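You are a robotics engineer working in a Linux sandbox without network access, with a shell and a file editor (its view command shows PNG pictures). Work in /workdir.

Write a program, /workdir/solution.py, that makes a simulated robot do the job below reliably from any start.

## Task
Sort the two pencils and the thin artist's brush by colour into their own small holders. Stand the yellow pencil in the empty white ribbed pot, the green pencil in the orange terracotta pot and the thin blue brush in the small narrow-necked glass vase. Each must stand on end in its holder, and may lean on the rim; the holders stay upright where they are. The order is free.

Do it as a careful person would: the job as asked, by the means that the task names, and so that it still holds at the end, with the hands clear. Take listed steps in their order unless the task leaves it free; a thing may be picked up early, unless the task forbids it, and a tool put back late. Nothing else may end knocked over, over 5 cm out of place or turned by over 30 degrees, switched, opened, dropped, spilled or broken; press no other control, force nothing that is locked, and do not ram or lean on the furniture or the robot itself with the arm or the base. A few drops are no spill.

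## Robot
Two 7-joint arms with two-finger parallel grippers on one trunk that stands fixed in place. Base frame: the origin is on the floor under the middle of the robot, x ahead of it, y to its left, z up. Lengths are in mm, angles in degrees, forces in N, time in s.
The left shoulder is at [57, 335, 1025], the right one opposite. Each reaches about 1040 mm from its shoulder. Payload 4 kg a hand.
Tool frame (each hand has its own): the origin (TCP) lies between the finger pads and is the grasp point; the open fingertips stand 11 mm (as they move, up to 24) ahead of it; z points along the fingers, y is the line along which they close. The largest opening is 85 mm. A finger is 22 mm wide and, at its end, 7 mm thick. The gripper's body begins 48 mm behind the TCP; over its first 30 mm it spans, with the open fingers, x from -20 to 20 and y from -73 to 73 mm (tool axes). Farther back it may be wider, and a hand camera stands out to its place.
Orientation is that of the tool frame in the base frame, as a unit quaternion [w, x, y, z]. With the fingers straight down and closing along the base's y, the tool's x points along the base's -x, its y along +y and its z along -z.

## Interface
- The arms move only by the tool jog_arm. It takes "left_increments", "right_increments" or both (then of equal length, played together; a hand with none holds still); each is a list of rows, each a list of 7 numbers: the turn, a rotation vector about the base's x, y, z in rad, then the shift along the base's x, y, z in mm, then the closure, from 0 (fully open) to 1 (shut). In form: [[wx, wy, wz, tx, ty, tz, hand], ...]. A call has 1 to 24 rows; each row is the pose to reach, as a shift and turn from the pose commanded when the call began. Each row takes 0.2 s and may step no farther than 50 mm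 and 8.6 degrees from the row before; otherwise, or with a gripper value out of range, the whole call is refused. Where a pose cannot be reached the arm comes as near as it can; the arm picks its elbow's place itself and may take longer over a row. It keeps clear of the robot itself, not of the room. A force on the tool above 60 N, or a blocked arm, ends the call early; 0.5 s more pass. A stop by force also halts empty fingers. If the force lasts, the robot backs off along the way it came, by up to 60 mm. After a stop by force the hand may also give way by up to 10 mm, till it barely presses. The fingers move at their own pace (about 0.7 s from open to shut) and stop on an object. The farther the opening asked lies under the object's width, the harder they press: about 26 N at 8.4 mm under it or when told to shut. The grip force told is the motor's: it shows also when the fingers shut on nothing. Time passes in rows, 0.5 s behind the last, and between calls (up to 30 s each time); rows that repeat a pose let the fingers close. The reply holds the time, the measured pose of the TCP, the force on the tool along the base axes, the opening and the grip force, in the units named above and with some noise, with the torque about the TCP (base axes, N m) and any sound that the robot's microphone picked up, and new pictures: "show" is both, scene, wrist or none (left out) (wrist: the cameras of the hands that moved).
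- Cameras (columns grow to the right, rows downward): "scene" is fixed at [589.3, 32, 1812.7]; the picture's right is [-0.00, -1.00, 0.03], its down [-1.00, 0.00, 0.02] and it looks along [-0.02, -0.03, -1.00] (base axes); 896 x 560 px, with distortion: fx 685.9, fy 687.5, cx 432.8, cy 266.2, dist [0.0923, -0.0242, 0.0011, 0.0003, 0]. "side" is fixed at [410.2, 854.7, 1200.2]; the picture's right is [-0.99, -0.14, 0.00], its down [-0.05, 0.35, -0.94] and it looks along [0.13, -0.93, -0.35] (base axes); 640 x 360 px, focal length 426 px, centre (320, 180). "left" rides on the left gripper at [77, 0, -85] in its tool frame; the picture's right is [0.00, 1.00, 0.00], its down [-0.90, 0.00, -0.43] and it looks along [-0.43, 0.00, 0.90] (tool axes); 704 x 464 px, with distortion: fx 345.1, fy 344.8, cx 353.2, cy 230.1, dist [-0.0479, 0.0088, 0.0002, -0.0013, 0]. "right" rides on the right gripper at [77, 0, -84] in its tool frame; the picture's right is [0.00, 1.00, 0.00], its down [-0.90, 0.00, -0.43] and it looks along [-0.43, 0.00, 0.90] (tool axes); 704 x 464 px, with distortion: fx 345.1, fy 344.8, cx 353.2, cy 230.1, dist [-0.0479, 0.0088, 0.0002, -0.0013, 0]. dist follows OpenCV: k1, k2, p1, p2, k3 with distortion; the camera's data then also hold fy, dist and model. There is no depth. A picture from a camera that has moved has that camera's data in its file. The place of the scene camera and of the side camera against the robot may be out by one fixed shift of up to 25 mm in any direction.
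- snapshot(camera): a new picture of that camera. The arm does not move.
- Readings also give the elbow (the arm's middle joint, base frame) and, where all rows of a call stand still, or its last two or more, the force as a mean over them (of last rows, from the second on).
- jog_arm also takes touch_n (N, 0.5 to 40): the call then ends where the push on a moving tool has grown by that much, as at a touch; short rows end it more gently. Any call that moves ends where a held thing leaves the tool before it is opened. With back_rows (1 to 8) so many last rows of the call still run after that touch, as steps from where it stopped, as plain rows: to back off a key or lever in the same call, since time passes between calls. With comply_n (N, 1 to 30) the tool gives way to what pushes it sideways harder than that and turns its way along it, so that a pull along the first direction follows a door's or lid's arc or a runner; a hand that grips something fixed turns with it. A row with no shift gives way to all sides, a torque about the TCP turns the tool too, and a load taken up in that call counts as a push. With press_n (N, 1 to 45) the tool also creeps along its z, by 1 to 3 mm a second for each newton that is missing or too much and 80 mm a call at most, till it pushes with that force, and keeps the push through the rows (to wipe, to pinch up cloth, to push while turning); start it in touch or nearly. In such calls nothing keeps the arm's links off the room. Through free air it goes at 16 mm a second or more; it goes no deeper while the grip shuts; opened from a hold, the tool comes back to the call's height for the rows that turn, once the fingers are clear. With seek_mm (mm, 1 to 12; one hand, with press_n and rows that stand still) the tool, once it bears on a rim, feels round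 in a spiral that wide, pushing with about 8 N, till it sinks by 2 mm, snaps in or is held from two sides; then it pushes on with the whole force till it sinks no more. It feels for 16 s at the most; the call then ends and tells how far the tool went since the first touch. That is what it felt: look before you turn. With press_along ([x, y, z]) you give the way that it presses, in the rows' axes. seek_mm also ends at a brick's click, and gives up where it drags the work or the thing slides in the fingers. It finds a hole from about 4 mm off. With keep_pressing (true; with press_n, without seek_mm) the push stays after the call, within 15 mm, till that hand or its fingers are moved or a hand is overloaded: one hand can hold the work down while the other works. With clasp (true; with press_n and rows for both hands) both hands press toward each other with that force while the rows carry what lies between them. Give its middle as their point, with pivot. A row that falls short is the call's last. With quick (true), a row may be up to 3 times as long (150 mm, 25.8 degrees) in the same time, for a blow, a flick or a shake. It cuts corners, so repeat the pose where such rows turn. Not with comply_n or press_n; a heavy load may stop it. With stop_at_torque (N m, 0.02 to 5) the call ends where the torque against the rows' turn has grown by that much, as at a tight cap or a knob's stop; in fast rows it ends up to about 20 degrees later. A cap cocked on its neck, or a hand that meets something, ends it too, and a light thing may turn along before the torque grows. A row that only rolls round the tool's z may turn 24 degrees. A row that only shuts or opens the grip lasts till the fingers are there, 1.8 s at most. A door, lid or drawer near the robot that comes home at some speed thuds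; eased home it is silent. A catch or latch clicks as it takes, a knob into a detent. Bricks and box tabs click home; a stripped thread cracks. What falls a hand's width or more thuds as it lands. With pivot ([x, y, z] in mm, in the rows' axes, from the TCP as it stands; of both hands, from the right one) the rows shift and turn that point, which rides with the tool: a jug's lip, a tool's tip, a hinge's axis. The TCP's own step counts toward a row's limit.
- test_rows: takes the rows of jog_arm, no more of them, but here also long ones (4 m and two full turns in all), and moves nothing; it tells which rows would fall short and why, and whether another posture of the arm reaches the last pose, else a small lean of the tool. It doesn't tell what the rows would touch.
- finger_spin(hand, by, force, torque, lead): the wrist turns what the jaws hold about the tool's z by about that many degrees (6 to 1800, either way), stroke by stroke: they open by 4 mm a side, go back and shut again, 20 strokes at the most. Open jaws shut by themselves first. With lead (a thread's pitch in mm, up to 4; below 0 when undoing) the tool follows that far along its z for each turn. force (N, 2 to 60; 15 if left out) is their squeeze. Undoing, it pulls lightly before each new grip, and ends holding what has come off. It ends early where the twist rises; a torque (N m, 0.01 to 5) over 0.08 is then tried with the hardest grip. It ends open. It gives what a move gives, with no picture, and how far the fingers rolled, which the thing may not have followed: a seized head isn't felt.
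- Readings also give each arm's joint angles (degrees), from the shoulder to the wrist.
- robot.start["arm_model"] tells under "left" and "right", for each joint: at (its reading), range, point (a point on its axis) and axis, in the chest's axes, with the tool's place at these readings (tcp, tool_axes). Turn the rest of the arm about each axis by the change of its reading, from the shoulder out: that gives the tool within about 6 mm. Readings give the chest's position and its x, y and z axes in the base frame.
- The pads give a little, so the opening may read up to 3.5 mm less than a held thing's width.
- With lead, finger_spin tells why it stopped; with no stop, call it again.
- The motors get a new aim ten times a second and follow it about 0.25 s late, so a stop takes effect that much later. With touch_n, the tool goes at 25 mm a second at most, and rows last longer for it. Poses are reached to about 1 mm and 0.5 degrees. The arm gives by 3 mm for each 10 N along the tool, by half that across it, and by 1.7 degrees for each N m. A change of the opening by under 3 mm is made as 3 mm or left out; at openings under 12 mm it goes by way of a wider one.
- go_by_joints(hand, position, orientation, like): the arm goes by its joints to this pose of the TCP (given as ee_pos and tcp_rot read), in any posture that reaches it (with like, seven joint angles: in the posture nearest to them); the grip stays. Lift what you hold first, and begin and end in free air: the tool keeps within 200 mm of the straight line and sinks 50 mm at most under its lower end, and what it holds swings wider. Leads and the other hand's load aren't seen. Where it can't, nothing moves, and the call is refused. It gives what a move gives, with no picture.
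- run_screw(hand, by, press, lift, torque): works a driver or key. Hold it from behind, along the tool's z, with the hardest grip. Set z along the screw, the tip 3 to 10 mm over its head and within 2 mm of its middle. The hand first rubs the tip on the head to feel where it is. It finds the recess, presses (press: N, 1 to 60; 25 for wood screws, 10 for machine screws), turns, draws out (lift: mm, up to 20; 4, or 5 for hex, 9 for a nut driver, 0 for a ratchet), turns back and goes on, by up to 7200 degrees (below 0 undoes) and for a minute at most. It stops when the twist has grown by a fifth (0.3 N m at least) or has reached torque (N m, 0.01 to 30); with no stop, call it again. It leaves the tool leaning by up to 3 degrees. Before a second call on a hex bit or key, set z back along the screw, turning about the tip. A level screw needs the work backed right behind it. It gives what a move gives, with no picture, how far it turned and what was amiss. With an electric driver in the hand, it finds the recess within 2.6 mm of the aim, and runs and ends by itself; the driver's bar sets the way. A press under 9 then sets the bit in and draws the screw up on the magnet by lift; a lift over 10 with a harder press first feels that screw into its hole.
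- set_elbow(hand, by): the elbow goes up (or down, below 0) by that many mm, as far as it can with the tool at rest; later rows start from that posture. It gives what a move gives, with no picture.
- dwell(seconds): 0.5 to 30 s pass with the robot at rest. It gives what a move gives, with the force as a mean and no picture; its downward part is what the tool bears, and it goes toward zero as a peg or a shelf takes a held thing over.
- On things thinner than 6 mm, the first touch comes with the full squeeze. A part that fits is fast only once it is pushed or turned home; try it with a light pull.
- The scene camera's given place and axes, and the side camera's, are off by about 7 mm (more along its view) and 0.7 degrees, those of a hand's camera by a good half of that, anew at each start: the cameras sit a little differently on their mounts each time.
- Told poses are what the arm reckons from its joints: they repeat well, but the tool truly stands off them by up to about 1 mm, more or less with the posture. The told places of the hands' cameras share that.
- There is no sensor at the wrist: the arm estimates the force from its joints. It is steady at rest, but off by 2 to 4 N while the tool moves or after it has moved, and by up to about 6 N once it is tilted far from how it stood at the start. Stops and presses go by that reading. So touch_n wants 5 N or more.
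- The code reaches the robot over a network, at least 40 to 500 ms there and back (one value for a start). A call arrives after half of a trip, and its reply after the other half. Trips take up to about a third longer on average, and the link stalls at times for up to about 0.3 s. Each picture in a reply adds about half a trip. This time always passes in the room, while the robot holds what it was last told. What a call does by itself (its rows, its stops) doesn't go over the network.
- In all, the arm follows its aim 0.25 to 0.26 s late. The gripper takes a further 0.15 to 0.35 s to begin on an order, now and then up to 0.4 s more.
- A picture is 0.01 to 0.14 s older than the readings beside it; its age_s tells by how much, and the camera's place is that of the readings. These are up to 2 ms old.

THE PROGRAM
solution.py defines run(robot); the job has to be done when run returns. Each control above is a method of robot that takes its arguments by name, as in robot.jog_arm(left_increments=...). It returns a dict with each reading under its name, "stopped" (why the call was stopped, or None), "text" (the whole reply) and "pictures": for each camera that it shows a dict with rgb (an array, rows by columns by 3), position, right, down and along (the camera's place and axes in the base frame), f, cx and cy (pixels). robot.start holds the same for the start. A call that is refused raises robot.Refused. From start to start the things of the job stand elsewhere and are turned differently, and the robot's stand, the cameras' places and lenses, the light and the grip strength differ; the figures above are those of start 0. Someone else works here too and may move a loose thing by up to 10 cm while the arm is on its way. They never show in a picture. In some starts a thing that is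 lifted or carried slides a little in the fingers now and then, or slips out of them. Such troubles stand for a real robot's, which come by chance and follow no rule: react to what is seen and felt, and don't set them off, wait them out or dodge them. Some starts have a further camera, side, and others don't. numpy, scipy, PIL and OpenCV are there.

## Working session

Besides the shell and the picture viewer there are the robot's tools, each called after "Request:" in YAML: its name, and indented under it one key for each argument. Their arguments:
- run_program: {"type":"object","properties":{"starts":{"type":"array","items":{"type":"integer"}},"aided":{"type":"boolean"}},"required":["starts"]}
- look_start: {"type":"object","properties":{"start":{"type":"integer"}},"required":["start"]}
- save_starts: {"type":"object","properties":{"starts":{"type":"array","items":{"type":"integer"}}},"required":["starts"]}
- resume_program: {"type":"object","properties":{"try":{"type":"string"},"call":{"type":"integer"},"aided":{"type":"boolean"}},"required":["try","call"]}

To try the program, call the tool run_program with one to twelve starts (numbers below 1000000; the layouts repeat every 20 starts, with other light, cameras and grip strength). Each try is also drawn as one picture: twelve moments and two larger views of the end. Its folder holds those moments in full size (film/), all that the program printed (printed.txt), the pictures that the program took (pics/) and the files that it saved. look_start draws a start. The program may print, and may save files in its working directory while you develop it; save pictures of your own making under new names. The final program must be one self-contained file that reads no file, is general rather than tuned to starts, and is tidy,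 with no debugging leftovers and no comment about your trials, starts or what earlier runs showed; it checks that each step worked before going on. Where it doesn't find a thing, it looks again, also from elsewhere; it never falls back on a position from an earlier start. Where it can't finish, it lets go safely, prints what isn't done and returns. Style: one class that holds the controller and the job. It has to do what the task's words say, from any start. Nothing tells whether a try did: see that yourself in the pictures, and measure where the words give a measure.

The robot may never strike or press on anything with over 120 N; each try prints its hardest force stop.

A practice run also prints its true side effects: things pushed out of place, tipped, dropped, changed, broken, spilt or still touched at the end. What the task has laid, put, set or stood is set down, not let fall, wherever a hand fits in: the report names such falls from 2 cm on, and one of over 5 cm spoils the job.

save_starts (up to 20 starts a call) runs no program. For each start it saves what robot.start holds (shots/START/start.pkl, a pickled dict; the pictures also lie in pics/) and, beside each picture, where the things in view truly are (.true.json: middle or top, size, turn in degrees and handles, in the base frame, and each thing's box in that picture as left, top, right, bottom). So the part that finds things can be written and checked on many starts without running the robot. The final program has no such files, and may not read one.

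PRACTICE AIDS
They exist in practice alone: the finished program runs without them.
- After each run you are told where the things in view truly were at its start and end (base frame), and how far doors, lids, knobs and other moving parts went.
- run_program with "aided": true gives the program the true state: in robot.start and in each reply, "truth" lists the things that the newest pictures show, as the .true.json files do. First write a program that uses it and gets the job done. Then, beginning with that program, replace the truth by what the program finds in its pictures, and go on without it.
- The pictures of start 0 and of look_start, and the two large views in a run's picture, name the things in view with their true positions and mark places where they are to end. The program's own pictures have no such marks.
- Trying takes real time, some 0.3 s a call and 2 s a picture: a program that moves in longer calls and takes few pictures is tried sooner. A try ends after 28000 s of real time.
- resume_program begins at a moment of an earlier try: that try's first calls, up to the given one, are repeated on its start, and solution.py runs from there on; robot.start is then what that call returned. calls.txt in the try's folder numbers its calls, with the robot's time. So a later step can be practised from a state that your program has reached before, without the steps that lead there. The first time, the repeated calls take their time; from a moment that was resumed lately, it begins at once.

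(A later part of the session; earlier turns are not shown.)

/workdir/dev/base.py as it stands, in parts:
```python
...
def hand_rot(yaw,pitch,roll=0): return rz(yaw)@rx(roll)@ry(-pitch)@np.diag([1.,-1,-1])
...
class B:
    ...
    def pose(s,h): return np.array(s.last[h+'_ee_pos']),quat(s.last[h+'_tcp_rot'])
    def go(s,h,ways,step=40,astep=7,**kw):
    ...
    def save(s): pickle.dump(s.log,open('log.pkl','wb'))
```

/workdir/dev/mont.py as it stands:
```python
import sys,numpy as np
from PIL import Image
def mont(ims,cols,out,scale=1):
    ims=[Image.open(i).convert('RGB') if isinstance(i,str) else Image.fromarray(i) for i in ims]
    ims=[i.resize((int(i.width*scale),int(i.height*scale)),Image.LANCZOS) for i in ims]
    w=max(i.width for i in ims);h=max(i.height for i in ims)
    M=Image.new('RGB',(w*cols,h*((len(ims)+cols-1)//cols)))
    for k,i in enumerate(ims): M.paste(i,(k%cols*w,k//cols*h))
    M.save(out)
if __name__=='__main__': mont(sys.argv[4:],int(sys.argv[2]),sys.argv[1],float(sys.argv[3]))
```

View /workdir/v.png

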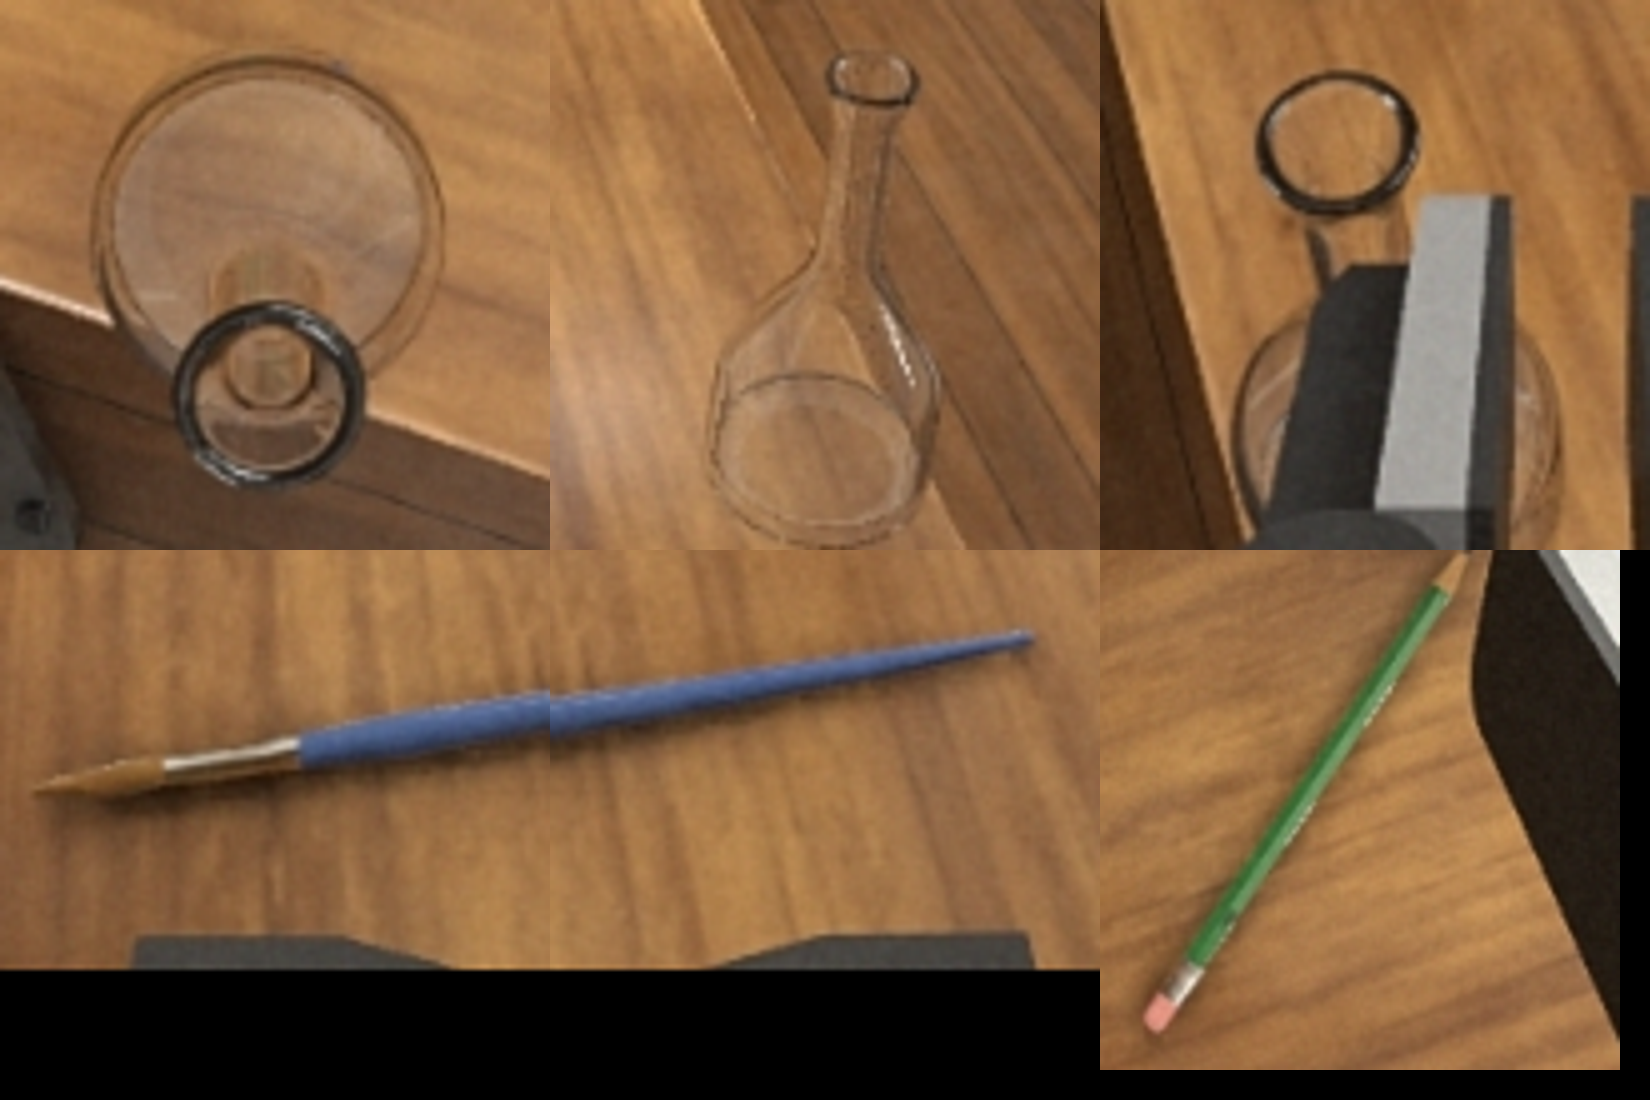

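```bash
cd /workdir; cat dev/base.py - > solution.py <<'E'
def run(robot):
    b=B(robot)
    def shot(c):
        r=robot.snapshot(camera=c); p=dict(r['pictures'][c]); p['name']=c
        p['poses']={h:b.pose(h) for h in('left','right')}; p['truth']=r.get('truth'); b.log.append(p)
    for c in ('left','right','scene'):
        p=dict(robot.start['pictures'][c]); p['name']=c; p['poses']={h:b.pose(h) for h in('left','right')}; b.log.append(p)
    for h,s in (('left',1),('right',-1)):
        b.go(h,[([480,260*s,1130],hand_rot(180+45*s,0)),([520,220*s,1130],hand_rot(-90*s,35))]); shot(h)
        b.go(h,[([560,200*s,1130],hand_rot(-10*s,30))]); shot(h)
        b.go(h,[([480,250*s,1130],hand_rot(0,65))]); shot(h)
        b.go(h,[([480,310*s,1130],hand_rot(0,65))]); shot(h)
        b.go(h,[([400,480*s,1130],hand_rot(-20*s,55))]); shot(h)
    shot('scene')
    b.grip['right']=0.9
    b.go('right',[([650,-100,1100],hand_rot(0,70))])
    b.go('left',[([520,250,1100],hand_rot(-90,90))]); shot('left')
    b.go('right',[([560,-100,1100],hand_rot(0,70,70))]); shot('left')
    b.save()
E
```

```text
(no output)
```

Request:
run_program:
  starts: [18,11]
  aided: true

```text
start 18: the program ran to its end; ended at 41 s after 26 calls; force stops 0; side effects: none; picture: runs/003_start18/film.png
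truly, at the start (base frame, mm): pencil middle [543.0, 173.0, 764.0], turned -70.0 degrees; ribbed pot middle [1015.0, 29.0, 807.0], turned 79.0 degrees; pencil middle [464.0, 96.0, 764.0], turned -104.0 degrees; spare pot top [685.0, -194.0, 767.0], turned 83.0 degrees; art brush middle [580.0, -80.0, 765.0], turned 0.0 degrees; bud vase top [548.0, -210.0, 772.0], turned -157.0 degrees; bud vase middle [548.0, -210.0, 835.0], turned -157.0 degrees; terracotta pot middle [685.0, -194.0, 809.0], turned 83.0 degrees
truly, at the end (base frame, mm): pencil middle [543.0, 173.0, 764.0], turned -70.0 degrees; ribbed pot middle [1015.0, 29.0, 807.0], turned 79.0 degrees; pencil middle [464.0, 96.0, 764.0], turned -104.0 degrees; spare pot top [685.0, -194.0, 767.0], turned 83.0 degrees; art brush middle [580.0, -80.0, 765.0], turned 0.0 degrees; bud vase top [548.0, -210.0, 772.0], turned -157.0 degrees; bud vase middle [548.0, -210.0, 835.0], turned -157.0 degrees; terracotta pot middle [685.0, -194.0, 809.0], turned 83.0 degrees; small moss ball middle [745.0, 335.0, 850.0], turned -90.0 degrees; moss crumb middle [714.0, 253.0, 763.0], turned -22.0 degrees; grey pot middle [745.0, 335.0, 791.0], turned -90.0 degrees; moss crumb middle [732.0, 203.0, 764.0], turned -59.0 degrees; rubber stamp middle [725.0, -320.0, 799.0], turned -90.0 degrees; moss crumb middle [770.0, 244.0, 764.0], turned -75.0 degrees; hand vacuum power button middle [766.0, 533.0, 912.0], slid to -0.0 (shut 0.0, open 2.0); moss crumb middle [792.0, 279.0, 764.0], turned 8.0 degrees
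truly, parts that move: hand vacuum power button slides from 0 (shut) to 2 (open) mm: -0 at the start, -0 to -0 on the way, -0 at the end; ink pad lid turns from 0 (shut) to 172 (open) degrees: 172 at the start, 172 to 172 on the way, 172 at the end
left t 3.9 err [-0.1  0.3 -0.3] 0.37 None [-12.0, 21.6, -5.3, 74.6, -32.8, 89.2, 98.9] [210.2, 368.0, 1416.0] [1.6, -0.4, 0.7] 85.1
left t 7.1 err [ 0.1 -0.4  1.1] 0.46 None [32.4, 6.8, 18.2, 91.5, 0.7, 52.1, -4.8] [107.1, 307.2, 1442.0] [0.2, -0.6, -0.4] 85.1
left t 10.2 err [-0.3  0.2 -0.8] 0.45 None [10.5, -14.4, -13.8, 136.7, 101.6, 20.1, -116.2] [-42.8, 355.1, 1432.0] [-0.2, -0.5, 1.7] 85.1
left t 11.5 err [ 0.6 -0.6 -0.2] 0.42 None [16.0, -17.6, 5.4, 139.3, 122.3, 12.4, -126.3] [-60.0, 370.0, 1426.0] [0.4, -1.1, 0.4] 85.1
left t 14.2 err [0.4 0.6 0.5] 0.28 None [30.6, -31.0, 66.8, 120.8, 154.3, -43.9, -104.9] [-118.0, 446.0, 1388.0] [-0.6, -0.6, 1.9] 85.1
right t 18.3 err [0.6 0.3 0.4] 0.3 None [-34.9, 27.3, -44.5, 73.5, -16.2, 83.1, 86.0] [211.0, -443.9, 1401.0] [-0.6, -0.3, 2.1] 85.1
right t 21.5 err [-0.5 -0.1 -0.2] 0.43 None [-0.1, 7.8, -19.5, 90.8, 9.0, 52.3, -12.4] [114.9, -336.0, 1441.9] [-0.6, 0.5, 0.6] 85.1
right t 23.7 err [-0.1 -0.1 -0.7] 0.2 None [-37.7, -22.7, -43.9, 136.1, 38.2, -5.2, -53.7] [-76.1, -234.0, 1411.0] [-3.8, -0.9, 1.2] 85.1
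right t 24.9 err [0.  0.6 0.3] 0.25 None [-21.6, -18.6, -19.4, 138.7, 40.4, -8.6, -44.2] [-69.1, -285.1, 1423.1] [-2.9, -1.8, 1.6] 85.1
right t 28.7 err [ 0.  -0.5  1.6] 0.29 None [62.7, -66.5, 46.4, 120.1, 46.0, 55.7, -1.0] [-110.0, -674.9, 1196.9] [-2.2, -0.6, -0.2] 85.1
right t 34.1 err [-0.1  0.1 -1.1] 0.05 None [20.5, 22.4, -22.4, 111.9, -65.7, -46.8, 50.1] [209.9, -279.8, 1414.9] [-4.5, 1.7, 2.4] 8.4
left t 37.9 err [-1.3  1.  -0.3] 0.41 None [114.7, -71.3, 102.8, 93.1, 155.9, -67.2, -75.3] [237.9, 685.0, 1165.1] [2.0, -0.2, 1.1] 85.1
right t 41.0 err [ 0.6 -0.2  0.7] 0.1 None [-2.9, 23.9, -43.9, 138.8, -22.5, -67.2, -47.1] [226.2, -345.9, 1411.0] [-3.3, -1.2, 1.2] 8.4

start 11: the program ran to its end; ended at 43 s after 26 calls; force stops 0; side effects: none; picture: runs/003_start11/film.png
truly, at the start (base frame, mm): pencil middle [547.0, 199.0, 764.0], turned 169.0 degrees; ribbed pot middle [785.0, 151.0, 807.0], turned 81.0 degrees; pencil middle [506.0, 33.0, 764.0], turned 119.0 degrees; spare pot top [723.0, -18.0, 767.0], turned -178.0 degrees; art brush middle [547.0, -118.0, 765.0], turned -7.0 degrees; bud vase top [484.0, -275.0, 772.0], turned 152.0 degrees; bud vase middle [484.0, -275.0, 835.0], turned 152.0 degrees; small moss ball middle [695.0, 335.0, 850.0], turned -90.0 degrees; moss crumb middle [682.0, 203.0, 764.0], turned -59.0 degrees; moss crumb middle [664.0, 253.0, 763.0], turned -22.0 degrees
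truly, at the end (base frame, mm): pencil middle [547.0, 199.0, 764.0], turned 169.0 degrees; ribbed pot middle [785.0, 151.0, 807.0], turned 81.0 degrees; pencil middle [506.0, 33.0, 764.0], turned 119.0 degrees; spare pot top [723.0, -18.0, 767.0], turned -178.0 degrees; art brush middle [547.0, -118.0, 765.0], turned -7.0 degrees; bud vase top [484.0, -275.0, 772.0], turned 152.0 degrees; small moss ball middle [695.0, 335.0, 850.0], turned -90.0 degrees; terracotta pot middle [723.0, -18.0, 809.0], turned -178.0 degrees; bud vase middle [484.0, -275.0, 835.0], turned 152.0 degrees; moss crumb middle [664.0, 253.0, 763.0], turned -22.0 degrees; grey pot middle [695.0, 335.0, 791.0], turned -90.0 degrees; moss crumb middle [682.0, 203.0, 764.0], turned -59.0 degrees; moss crumb middle [690.0, 265.0, 764.0], turned 2.0 degrees; moss crumb middle [720.0, 244.0, 764.0], turned -75.0 degrees; hand vacuum power button middle [716.0, 533.0, 912.0], slid to -0.0 (shut 0.0, open 2.0); rubber stamp middle [675.0, -320.0, 799.0], turned -90.0 degrees
truly, parts that move: hand vacuum power button slides from 0 (shut) to 2 (open) mm: -0 at the start, -0 to -0 on the way, -0 at the end; ink pad lid turns from 0 (shut) to 172 (open) degrees: 172 at the start, 172 to 172 on the way, 172 at the end
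left t 3.9 err [0.2 0.1 0. ] 0.21 None [-21.0, 22.5, -19.6, 74.4, -27.5, 86.3, 94.9] [206.0, 393.1, 1414.1] [-1.1, 3.5, -0.8] 85.1
left t 7.5 err [-0.4 -0.2  0. ] 0.31 None [18.4, 6.9, 2.5, 91.3, 3.1, 52.0, -7.3] [110.1, 318.9, 1442.1] [0.2, 1.2, -0.3] 85.1
left t 10.4 err [-0.2 -0.1 -0.7] 0.13 None [-42.7, -24.7, -45.7, 136.1, 59.8, -8.2, -75.4] [-77.1, 213.0, 1405.0] [0.0, 2.1, -1.0] 85.1
left t 12.1 err [0.  0.3 0.3] 0.3 None [-37.6, -20.8, -28.8, 138.2, 66.7, -15.0, -70.6] [-65.0, 242.0, 1417.1] [0.0, 1.6, -0.7] 85.1
left t 14.8 err [-0.1  0.1  0. ] 0.5 None [-36.6, -5.0, 28.3, 120.5, 122.5, -70.2, -71.3] [28.9, 315.1, 1444.1] [-0.5, 0.8, -0.4] 85.1
right t 19.1 err [ 0.5 -0.6  0.1] 0.19 None [-18.4, 22.4, -15.4, 74.2, -29.1, 87.4, 96.2] [209.0, -385.0, 1415.0] [0.0, -0.4, 0.4] 85.1
right t 22.7 err [ 0.   1.3 -0.1] 0.36 None [21.9, 6.8, 6.0, 91.5, 3.2, 51.7, -7.8] [109.0, -316.0, 1443.0] [-0.5, 0.1, 0.1] 85.1
right t 25.7 err [-1.2 -0.6  0.1] 0.26 None [-43.8, -25.5, -45.5, 136.1, 66.2, -9.6, -81.6] [-79.0, -206.8, 1402.9] [-1.2, -0.5, 1.0] 85.1
right t 27.2 err [ 0.8 -0.1 -0.2] 0.16 None [-44.8, -22.2, -33.0, 138.0, 71.2, -18.5, -75.5] [-60.0, -220.1, 1412.9] [-0.3, 0.7, 0.6] 85.1
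right t 29.6 err [-0.5 -0.4  0.1] 0.24 None [-47.0, -4.2, 18.8, 119.9, 122.2, -71.7, -70.9] [35.9, -313.0, 1445.1] [-1.9, 0.5, 0.0] 85.1
right t 35.2 err [0.4 0.5 1. ] 0.38 None [-97.6, -38.6, -106.3, 110.7, 13.1, -9.9, -51.2] [82.0, -62.9, 1349.9] [-2.3, -0.8, -0.1] 9.2
left t 38.5 err [-0.4 -0.1  0.4] 0.0 None [-29.5, 44.7, -4.8, 91.1, 111.4, -105.8, -42.0] [315.1, 479.9, 1324.2] [-1.2, 4.0, 1.6] 85.1
right t 42.5 err [-0.2 -0.1 -1.2] 0.33 None [-112.8, -24.0, -128.0, 138.9, 4.0, -58.0, -91.7] [113.8, -162.0, 1407.0] [-0.7, -0.1, -0.1] 9.2
```

```bash
cd /workdir; ls runs/003_start18/pics/*.png | tr '\n' ' '; python3 - <<'E'
import pickle,sys; sys.path.insert(0,'dev')
from mont import mont
L=pickle.load(open('runs/003_start18/log.pkl','rb'))
print([p['name'] for p in L])
mont([L[i]['rgb'] for i in (3,5,7,10,14,15)],2,'v.png')
E
```

```text
runs/003_start18/pics/000_left.png runs/003_start18/pics/000_right.png runs/003_start18/pics/000_scene.png runs/003_start18/pics/000_side.png runs/003_start18/pics/002_left.png runs/003_start18/pics/005_left.png runs/003_start18/pics/007_left.png runs/003_start18/pics/009_left.png runs/003_start18/pics/012_left.png runs/003_start18/pics/014_right.png runs/003_start18/pics/017_right.png runs/003_start18/pics/019_right.png runs/003_start18/pics/021_right.png runs/003_start18/pics/024_right.png runs/003_start18/pics/025_scene.png runs/003_start18/pics/029_left.png runs/003_start18/pics/032_left.png ['left', 'right', 'scene', 'left', 'left', 'left', 'left', 'left', 'right', 'right', 'right', 'right', 'right', 'scene', 'left', 'left']
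```

View /workdir/v.png

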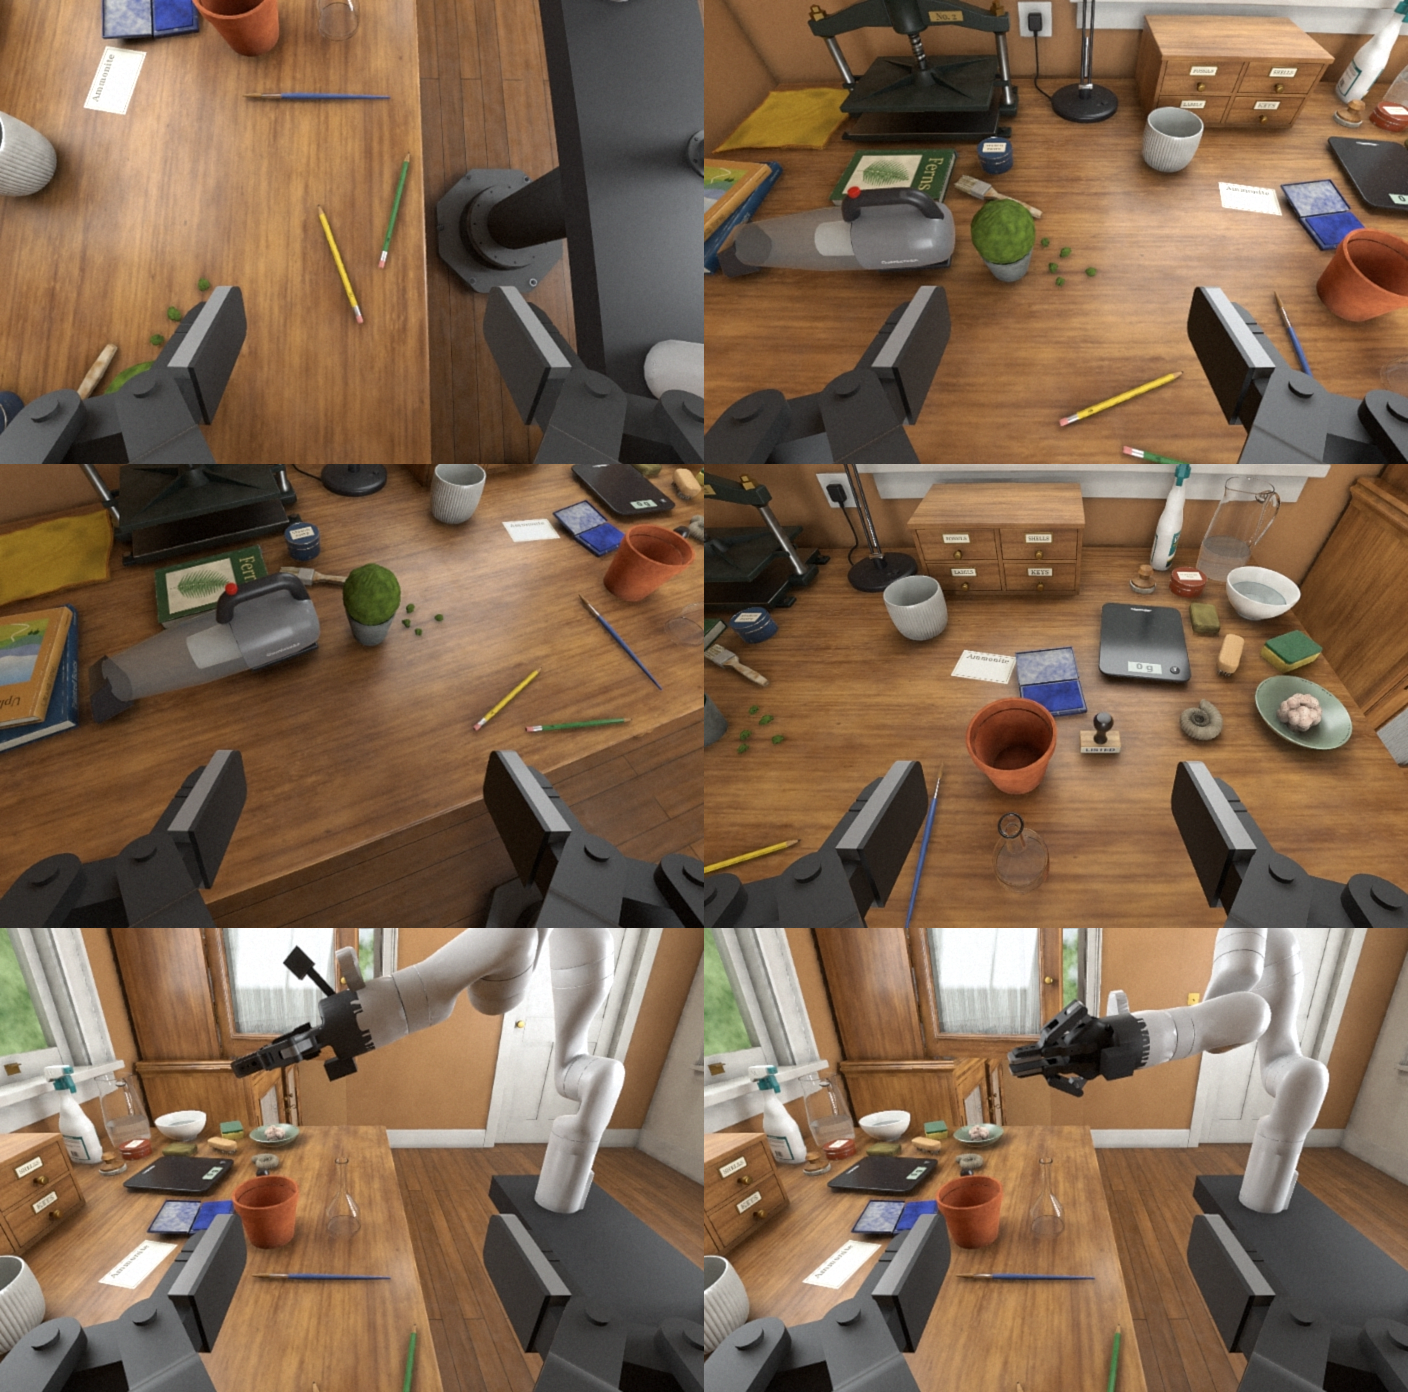

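```bash
cd /workdir; cat > dev/vis.py <<'E'
import numpy as np, cv2
from types import SimpleNamespace as NS
from scipy.spatial.transform import Rotation as Rot
from scipy.optimize import least_squares
def make_view(p,name,fix=np.zeros(6)):
    A=np.column_stack([p['right'],p['down'],p['along']]); u,_,vt=np.linalg.svd(A); A=u@vt
    v=NS(name=name,rgb=np.asarray(p['rgb']),told_pos=np.array(p['position'],float),told_axes=A,
         f=np.array([p['f'],p.get('fy',p['f'])]),c=np.array([p['cx'],p['cy']]),dist=np.array(p.get('dist',np.zeros(5)),float))
    mount(v,fix); return v
def mount(v,fix):
    v.pos=v.told_pos+v.told_axes@fix[:3]; v.axes=v.told_axes@Rot.from_rotvec(np.radians(fix[3:6])).as_matrix()
def project(v,P):
    q=(np.asarray(P,float)-v.pos)@v.axes; z=np.maximum(q[...,2],1e-3)
    x,y=q[...,0]/z,q[...,1]/z; r2=x*x+y*y; k1,k2,p1,p2,k3=v.dist
    bad=r2>2.2; r2=np.minimum(r2,2.2); g=1+r2*(k1+r2*(k2+r2*k3))
    uv=np.stack([x*g+2*p1*x*y+p2*(r2+2*x*x),y*g+p1*(r2+2*y*y)+2*p2*x*y],-1)*v.f+v.c
    uv[bad]=-1e4
    return uv
def sample(v,P,img=None,fill=0):
    uv=project(v,P).astype(np.float32)
    return cv2.remap(v.rgb if img is None else img,uv[...,0],uv[...,1],cv2.INTER_LINEAR,borderValue=fill)
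def grid(o,ex,ey,nx,ny):
    return np.asarray(o,float)+np.arange(ny)[:,None,None]*np.asarray(ey,float)+np.arange(nx)[None,:,None]*np.asarray(ex,float)
E
python3 - <<'E'
import pickle,sys; sys.path.insert(0,'dev')
from vis import *
from mont import mont
L=pickle.load(open('runs/003_start18/log.pkl','rb'))
out=[]
for i,ax in ((14,0),(15,1)):
    v=make_view(L[i],'left'); p,R=L[i]['poses']['right']
    s=.4; G=grid(p+R[:,2]*40+R[:,ax]*120,-R[:,2]*s,-R[:,ax]*s,1000,600)
    im=sample(v,G)
    for z in range(0,-360,-50): cv2.line(im,(int((40-z)/s),0),(int((40-z)/s),600),(0,255,0),1); cv2.putText(im,str(z),(int((40-z)/s),12),0,.5,(255,0,0))
    for x in range(-100,120,50): cv2.line(im,(0,int((120-x)/s)),(1000,int((120-x)/s)),(0,255,0),1); cv2.putText(im,str(x),(0,int((120-x)/s)),0,.5,(255,0,0))
    out.append(im)
mont(out,1,'v.png')
E
```

```text
(no output)
```

View /workdir/v.png

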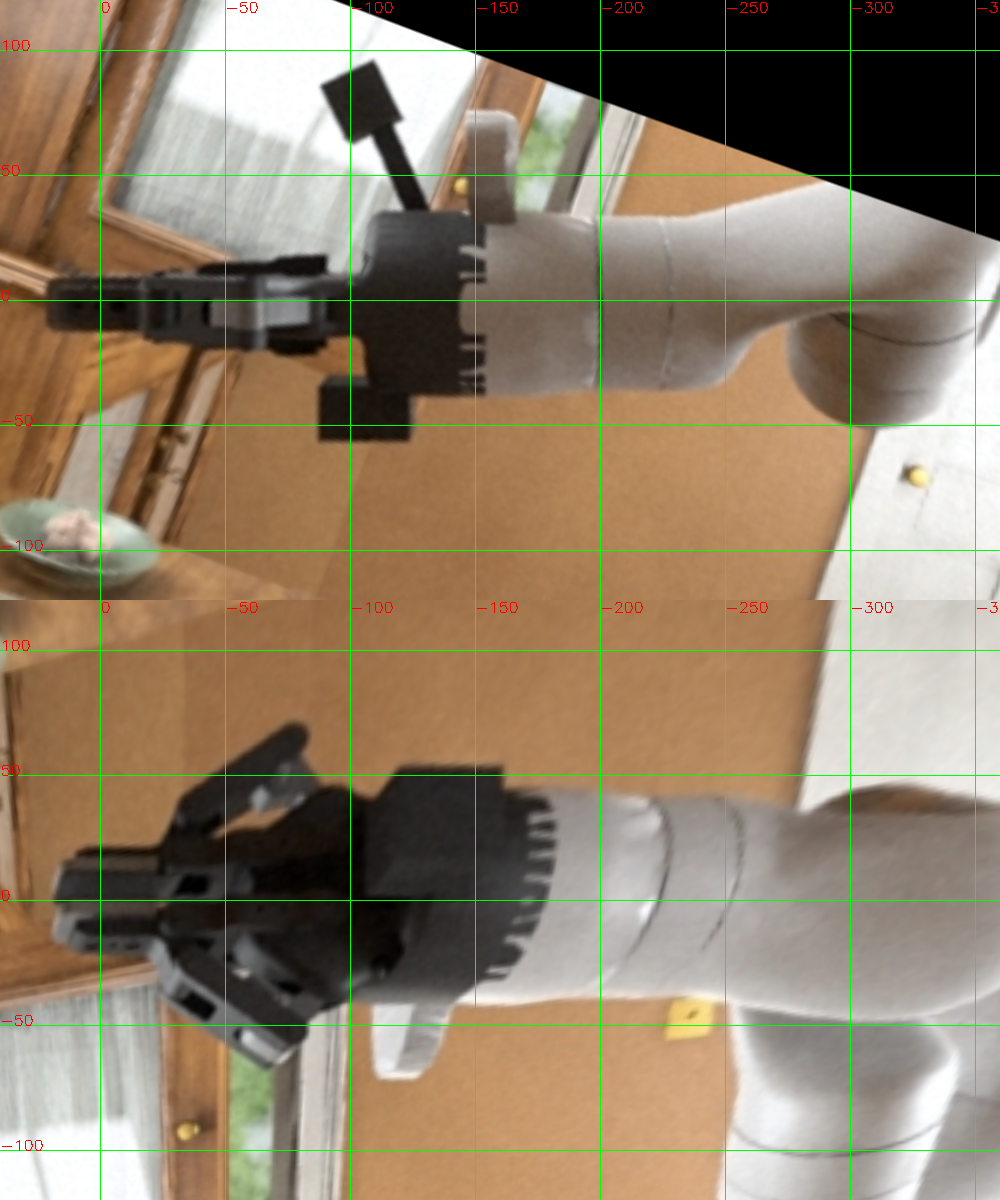

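```bash
cd /workdir; cat >> dev/vis.py <<'E'
TABLE=760.
def rays(v,uv):
    uv=np.asarray(uv,float); K=np.array([[v.f[0],0,v.c[0]],[0,v.f[1],v.c[1]],[0,0,1]])
    xy=cv2.undistortPoints(uv.reshape(-1,1,2),K,v.dist).reshape(uv.shape)
    return np.concatenate([xy,np.ones(uv.shape[:-1]+(1,))],-1)@v.axes.T
def on_plane(v,uv,z):
    d=rays(v,uv); return v.pos+d*((z-v.pos[2])/d[...,2:])
def clear_mask(v):
    h,w=v.rgb.shape[:2]; m=np.full((h,w),255,np.uint8)
    if v.name!='scene':
        for s in (1,-1):
            poly=np.array([(95,30),(165,30),(235,110),(400,150),(400,260),(0,260),(0,205),(125,205),(95,120)])*[s,1]+v.c
            cv2.fillPoly(m,[poly.astype(np.int32)],0)
    m[:2]=m[-2:]=0; m[:,:2]=m[:,-2:]=0
    return m
RES=1.25
def table_map(v):
    G=grid((300,-700,TABLE),(0,RES,0),(RES,0,0),1120,680)
    g=np.log(cv2.cvtColor(v.rgb,cv2.COLOR_RGB2GRAY).astype(np.float32)+12)
    m=sample(v,G,g); ok=sample(v,G,clear_mask(v))==255
    d=G-v.pos; n=np.linalg.norm(d,axis=-1)
    ok&=(n*n/-d[...,2]/v.f[0]<3.6)
    a=cv2.GaussianBlur(m,(0,0),1.0)-cv2.GaussianBlur(m,(0,0),5)
    a=np.clip(a,-.08,.08)
    return a,ok,G
def match(va,vb,ma,mb,reach,half=20,step=36):
    (a,oka,G),(b,okb,_)=ma,mb
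    ok=cv2.erode((oka&okb).astype(np.uint8),np.ones((2*half+13,)*2,np.uint8))
    m=half+reach; pa,pb=[],[]
    for r in range(m,a.shape[0]-m,step):
        for c in range(m,a.shape[1]-m,step):
            if not ok[r,c]: continue
            s=cv2.matchTemplate(b[r-m:r+m+1,c-m:c+m+1],a[r-half:r+half+1,c-half:c+half+1],cv2.TM_CCOEFF_NORMED)
            _,best,_,(x,y)=cv2.minMaxLoc(s)
            if best<.6 or not(0<x<2*reach and 0<y<2*reach): continue
            n=s[y-1:y+2,x-1:x+2].astype(float)
            g=np.array([n[2,1]-n[0,1],n[1,2]-n[1,0]])/2
            xy=(n[2,2]+n[0,0]-n[0,2]-n[2,0])/4
            H=np.array([[n[2,1]+n[0,1]-2*best,xy],[xy,n[1,2]+n[1,0]-2*best]])
            if np.linalg.eigvalsh(H)[1]>-.006: continue
            d=(np.array([y,x])-reach-np.linalg.solve(H,g))*RES
            pa.append(G[r,c]); pb.append(G[r,c]+[d[0],d[1],0])
    if len(pa)<6: return None
    return project(va,np.array(pa)),project(vb,np.array(pb))
def calibrate(views,verbose=False,zs=2.):
    names=['left','right','scene']; x=np.zeros(19); sig=np.array([3,3,3,.4,.4,.4]*2+[15,15,15,.8,.8,.8,zs])
    def put(x):
        for v in views: k=names.index(v.name)*6; mount(v,x[k:k+6])
    for reach in (36,5):
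        put(x); maps=[table_map(v) for v in views]; M=[]
        for i in range(len(views)):
            for j in range(i):
                m=match(views[i],views[j],maps[i],maps[j],reach,step=48 if reach>10 else 30)
                if m: M.append((i,j,rays(views[i],m[0])@views[i].axes,rays(views[j],m[1])@views[j].axes))
        def gaps(x):
            put(x); out=[]
            for i,j,a,b in M:
                P=[]
                for v,d in ((views[i],a),(views[j],b)):
                    d=d@v.axes.T; P.append(v.pos[:2]+d[:,:2]*((TABLE+x[18]-v.pos[2])/d[:,2:]))
                out.append(P[0]-P[1])
            return out
        for scale in ((20,8,3,1.5) if reach>10 else (1.5,1.,1.)):
            w=[1/np.sqrt(1+(g**2).sum(1,keepdims=True)/scale**2) for g in gaps(x)]
            w=[u*u*min(1,np.sqrt(8/(u**4).sum())) for u in w]
            x=least_squares(lambda x:np.concatenate([(g*u).ravel() for g,u in zip(gaps(x),w)]+[x/sig]),x,method='lm').x
        g=gaps(x)
        if verbose: print(reach,len(M),sum(map(len,g)),np.median(np.linalg.norm(np.vstack(g),axis=1)).round(2),np.round(x,2))
    put(x)
    if verbose>1:
        for (i,j,_,_),e in zip(M,g): print(i,j,len(e),np.median(e,0).round(1),end=' | ')
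    return x
E
python3 - <<'E'
import pickle,sys,time; sys.path.insert(0,'dev')
from vis import *
from mont import mont
np.set_printoptions(suppress=True,linewidth=200)
for s in (18,11):
    L=pickle.load(open(f'runs/003_start{s}/log.pkl','rb'))
    V=[make_view(p,p['name']) for p in L[:14]]
    t=time.time(); calibrate(V,2 if s==18 else 1,zs=20); print(time.time()-t)
    calibrate([V[i] for i in (0,1,3,5,8,10,13)],1)
    calibrate([V[i] for i in (0,1,4,6,7,9,11,12,2)],1)
out=[]
for i in (1,4,9,13):
    a,ok,G=table_map(V[i]); out.append(np.uint8(np.dstack([(a*1500+128)*ok]*3)))
mont(out,2,'v.png',.7)
E
```

```text
36 82 2397 1.01 [ -3.76   2.11  -1.52   0.02  -0.29  -0.02   2.23  -3.04   3.5    0.19   0.1   -0.05 -16.01   0.08  16.17  -0.13   0.12   0.02   0.72]
5 89 5420 0.93 [ -3.78   2.23  -1.71   0.04  -0.29  -0.03   2.27  -2.85   3.53   0.2    0.1   -0.05 -14.66  -1.36  15.94  -0.21   0.05   0.05   0.65]
1 0 51 [-0.6  1. ] | 2 0 71 [-0.2  0.7] | 2 1 67 [ 0.4 -0.3] | 3 0 66 [-0.1  0.9] | 3 1 36 [0.7 0.1] | 3 2 144 [0.1 0.4] | 4 0 73 [0.6 0.2] | 4 1 27 [ 1.  -0.5] | 4 2 119 [ 0.6 -0.4] | 4 3 127 [ 0.6 -0.8] | 5 0 31 [ 0.1 -0.3] | 5 1 13 [ 0.3 -1.2] | 5 2 50 [ 0.2 -1. ] | 5 3 60 [ 0.7 -1.5] | 5 4 84 [-0.5 -0.6] | 6 0 19 [0.1 1.3] | 6 1 6 [0.4 0.8] | 6 2 37 [0.5 1.2] | 6 3 50 [0.7 0.8] | 6 4 67 [-0.3  1.3] | 6 5 81 [-0.   1.8] | 7 0 71 [-0.8  1. ] | 7 1 23 [-0.4 -0.1] | 7 2 46 [-0.7  0.3] | 7 3 41 [-0.7 -0.1] | 7 4 55 [-1.2  0.5] | 7 5 36 [-0.7  1. ] | 7 6 28 [-0.7 -0.5] | 8 0 68 [0.4 0.9] | 8 1 51 [0.4 0.2] | 8 2 131 [0.3 0.1] | 8 3 119 [ 0.3 -0.3] | 8 4 94 [-0.3  0.4] | 8 5 46 [0.1 0.8] | 8 6 32 [-0.2 -1.4] | 8 7 44 [1.4 0.2] | 9 0 69 [-0.9  0.6] | 9 1 49 [-0.1  0. ] | 9 2 150 [-0.5  0.4] | 9 3 90 [-0.7 -0.2] | 9 4 113 [-1.4  0.6] | 9 5 54 [-1.3  1.1] | 9 6 39 [-1.5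 -0.8] | 9 7 40 [-0. -0.] | 9 8 114 [-1.2  0.1] | 10 0 20 [-0.   0.5] | 10 1 19 [-0.1  0.1] | 10 2 62 [-0.3  0.3] | 10 3 34 [-0.2 -0.1] | 10 4 34 [-0.8  0.6] | 10 5 24 [-0.5  1.2] | 10 6 14 [-0.9 -0.9] | 10 7 12 [0.2 0.2] | 10 8 53 [-0.3  0.5] | 10 9 74 [0.8 0.1] | 11 0 17 [1.  0.7] | 11 1 16 [0.7 0.1] | 11 2 61 [0.6 0.2] | 11 3 31 [ 0.9 -0. ] | 11 4 28 [0.1 0.7] | 11 5 13 [0.5 1.2] | 11 6 9 [ 0.2 -0.7] | 11 7 10 [1.4 0.5] | 11 8 42 [0.8 0.5] | 11 9 64 [ 1.7 -0. ] | 11 10 95 [0.9 0.3] | 12 0 14 [-0.4  0. ] | 12 1 43 [ 0.3 -0.9] | 12 2 77 [-0.1 -0.6] | 12 3 26 [-0.3 -1. ] | 12 4 13 [-0.7  0. ] | 12 7 10 [ 0.8 -0.7] | 12 8 28 [-0.4 -0.8] | 12 9 37 [ 0.1 -0.7] | 12 10 26 [ 0.2 -0.3] | 12 11 46 [-0.3 -0.1] | 13 0 70 [-0.2  0.7] | 13 1 65 [ 0.4 -0.3] | 13 2 470 [ 0. -0.] | 13 3 145 [-0.1 -0.4] | 13 4 120 [-0.6  0.4] | 13 5 50 [-0.2  0.9] | 13 6 37 [-0.5 -1.1] | 13 7 46 [ 0.7 -0.2] | 13 8 134 [-0.2 -0.2] | 13 9 155 [ 0.5 -0.4] | 13 10 62 [ 0.3 -0.3] | 13 11 61 [-0.7 -0.2] | 13 12 71 [0.1 0.6] | 8.176561832427979
36 21 569 0.63 [ -2.92   0.55  -1.24  -0.12  -0.36   0.09   1.54  -2.46   4.53   0.22   0.16  -0.05 -15.37  -1.24  18.43  -0.19   0.11   0.08   0.88]
5 21 1216 0.58 [ -3.     0.88  -1.59  -0.08  -0.35   0.09   1.55  -2.3    4.43   0.24   0.16  -0.04 -15.18  -2.6   17.94  -0.26   0.09   0.09   0.87]
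36 30 749 1.06 [ -4.78   3.22  -1.36   0.09  -0.17  -0.17   2.62  -1.85   2.36   0.31   0.06  -0.04 -14.01   0.51  14.69  -0.1    0.03   0.03   1.47]
5 35 1672 0.87 [ -5.12   3.35  -1.25   0.09  -0.14  -0.21   2.64  -2.21   2.1    0.27   0.06  -0.04 -14.59   0.71  14.4   -0.09   0.07   0.01   1.48]
36 82 2572 0.81 [ -3.63   1.13  -3.44  -0.09   0.07  -0.35  -0.19   0.63  -7.64  -0.16  -0.21   0.15  -6.82 -14.12  20.33   0.04  -0.31  -0.47   0.61]
5 86 5637 0.64 [ -3.57   1.25  -3.6   -0.08   0.07  -0.35   0.15   0.73  -7.76  -0.15  -0.24   0.15  -6.55 -15.77  20.24  -0.05  -0.33  -0.48   0.6 ]
8.055262565612793
36 21 664 0.58 [ -2.7    1.97  -3.16  -0.01  -0.02  -0.35  -0.65   0.62  -7.53  -0.17  -0.17   0.13  -8.77 -15.62  21.03  -0.05  -0.21  -0.5    0.99]
5 21 1465 0.49 [ -2.56   2.    -3.32  -0.    -0.03  -0.36  -0.45   0.67  -7.72  -0.16  -0.19   0.12  -8.62 -16.02  20.67  -0.07  -0.22  -0.51   0.93]
36 32 856 0.98 [ -3.81  -0.41  -3.18  -0.27   0.1   -0.37  -0.07   0.77  -7.31  -0.12  -0.21   0.11  -7.61 -14.21  20.55   0.03  -0.26  -0.48   0.15]
5 34 1974 0.78 [ -4.02   0.14  -3.36  -0.21   0.12  -0.36   0.14   0.87  -7.43  -0.12  -0.23   0.11  -5.61 -15.18  20.47  -0.02  -0.38  -0.5    0.25]
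```

View /workdir/v.png

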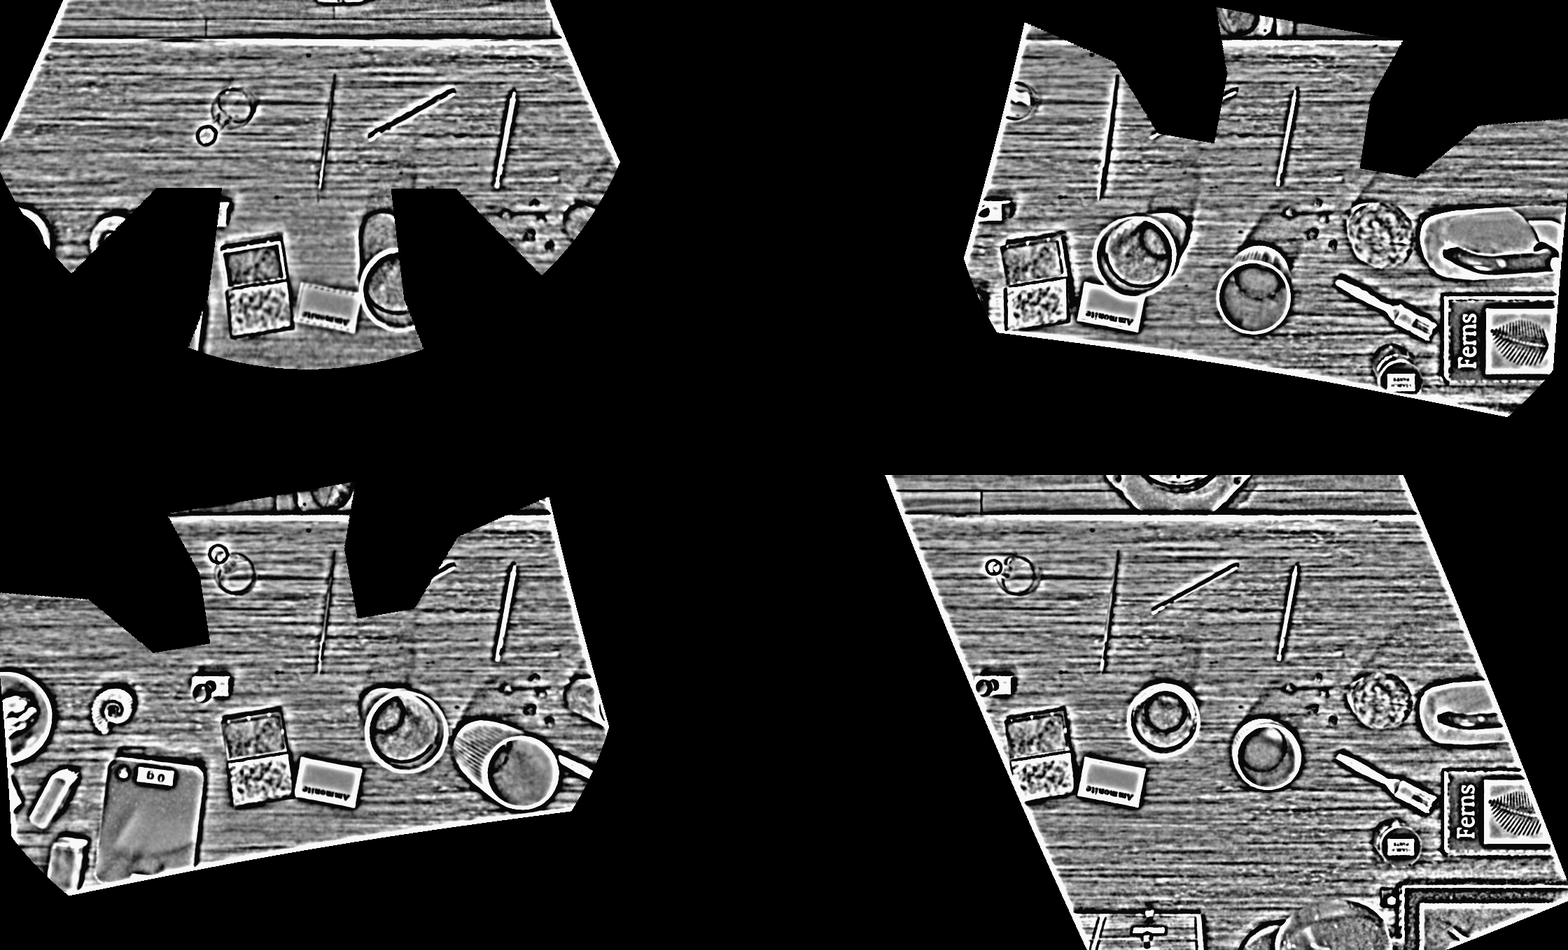

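```bash
cd /workdir; cat >> dev/vis.py <<'E'
def stereo_points(a,b,dbg=None):
    if (b.pos-a.pos)@a.axes[:,0]<0: a,b=b,a
    base=np.linalg.norm(b.pos-a.pos); ex=(b.pos-a.pos)/base
    ey=np.cross(a.axes[:,2],ex); ey/=np.linalg.norm(ey); ez=np.cross(ex,ey)
    f=a.f[0]; n=96; h,w=a.rgb.shape[:2]
    D=grid(ez-ex*(w/2+n)/f-ey*h/2/f,ex/f,ey/f,w+2*n,h)
    ims=[];oks=[]
    for v in (a,b):
        g=np.clip(np.sqrt(v.rgb/255.)*255,0,255).astype(np.uint8)
        ims.append(sample(v,v.pos+D*500,cv2.GaussianBlur(g,(0,0),.7))); oks.append(sample(v,v.pos+D*500,clear_mask(v))==255)
    sg=cv2.StereoSGBM_create(0,n,7,P1=8*3*49//2,P2=32*3*49//2,disp12MaxDiff=1,uniquenessRatio=12,speckleWindowSize=120,speckleRange=1,mode=cv2.STEREO_SGBM_MODE_HH)
    d=sg.compute(*ims)/16.
    back=sg.compute(ims[1][:,::-1].copy(),ims[0][:,::-1].copy())[:,::-1]/16.
    r,c=np.indices(d.shape); c2=np.clip(np.round(c-d).astype(int),0,None)
    k=np.ones((9,9),np.uint8); oks=[cv2.erode(o.astype(np.uint8),k)>0 for o in oks]
    ok=(d>8)&oks[0]&oks[1][r,c2]&(np.abs(back[r,c2]-d)<1)
    P=a.pos+D*(f*base/np.maximum(d,1))[...,None]
    if dbg is not None: dbg.append(cv2.applyColorMap(np.uint8(np.clip((P[...,2]-740),0,255)),cv2.COLORMAP_JET)[...,::-1]*ok[...,None].astype(np.uint8))
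    return P[ok]
E
python3 - <<'E'
import pickle,sys,time; sys.path.insert(0,'dev')
from vis import *
from mont import mont
np.set_printoptions(suppress=True,linewidth=200)
out=[];tops=[]
for s in (18,11):
    L=pickle.load(open(f'runs/003_start{s}/log.pkl','rb'))
    V=[make_view(p,p['name']) for p in L[:14]]
    calibrate([V[i] for i in (0,1,3,5,8,10,13)]); x=calibrate(V)
    P=np.vstack([stereo_points(V[5],V[6],out),stereo_points(V[10],V[11],out)])
    H=np.zeros((140,224)); ij=((P[:,:2]-[300,-896])/8).astype(int); k=(ij>=0).all(1)&(ij<H.shape).all(1)
    np.maximum.at(H,tuple(ij[k].T),P[k,2])
    tops.append(cv2.resize((cv2.applyColorMap(np.uint8(np.clip(H-740,0,255)),cv2.COLORMAP_JET)[...,::-1]*(H>0)[...,None].astype(np.uint8))[::-1,::-1],None,fx=4,fy=4,interpolation=0))
mont(out+tops,2,'v.png',.8)
E
```

```text
(no output)
```

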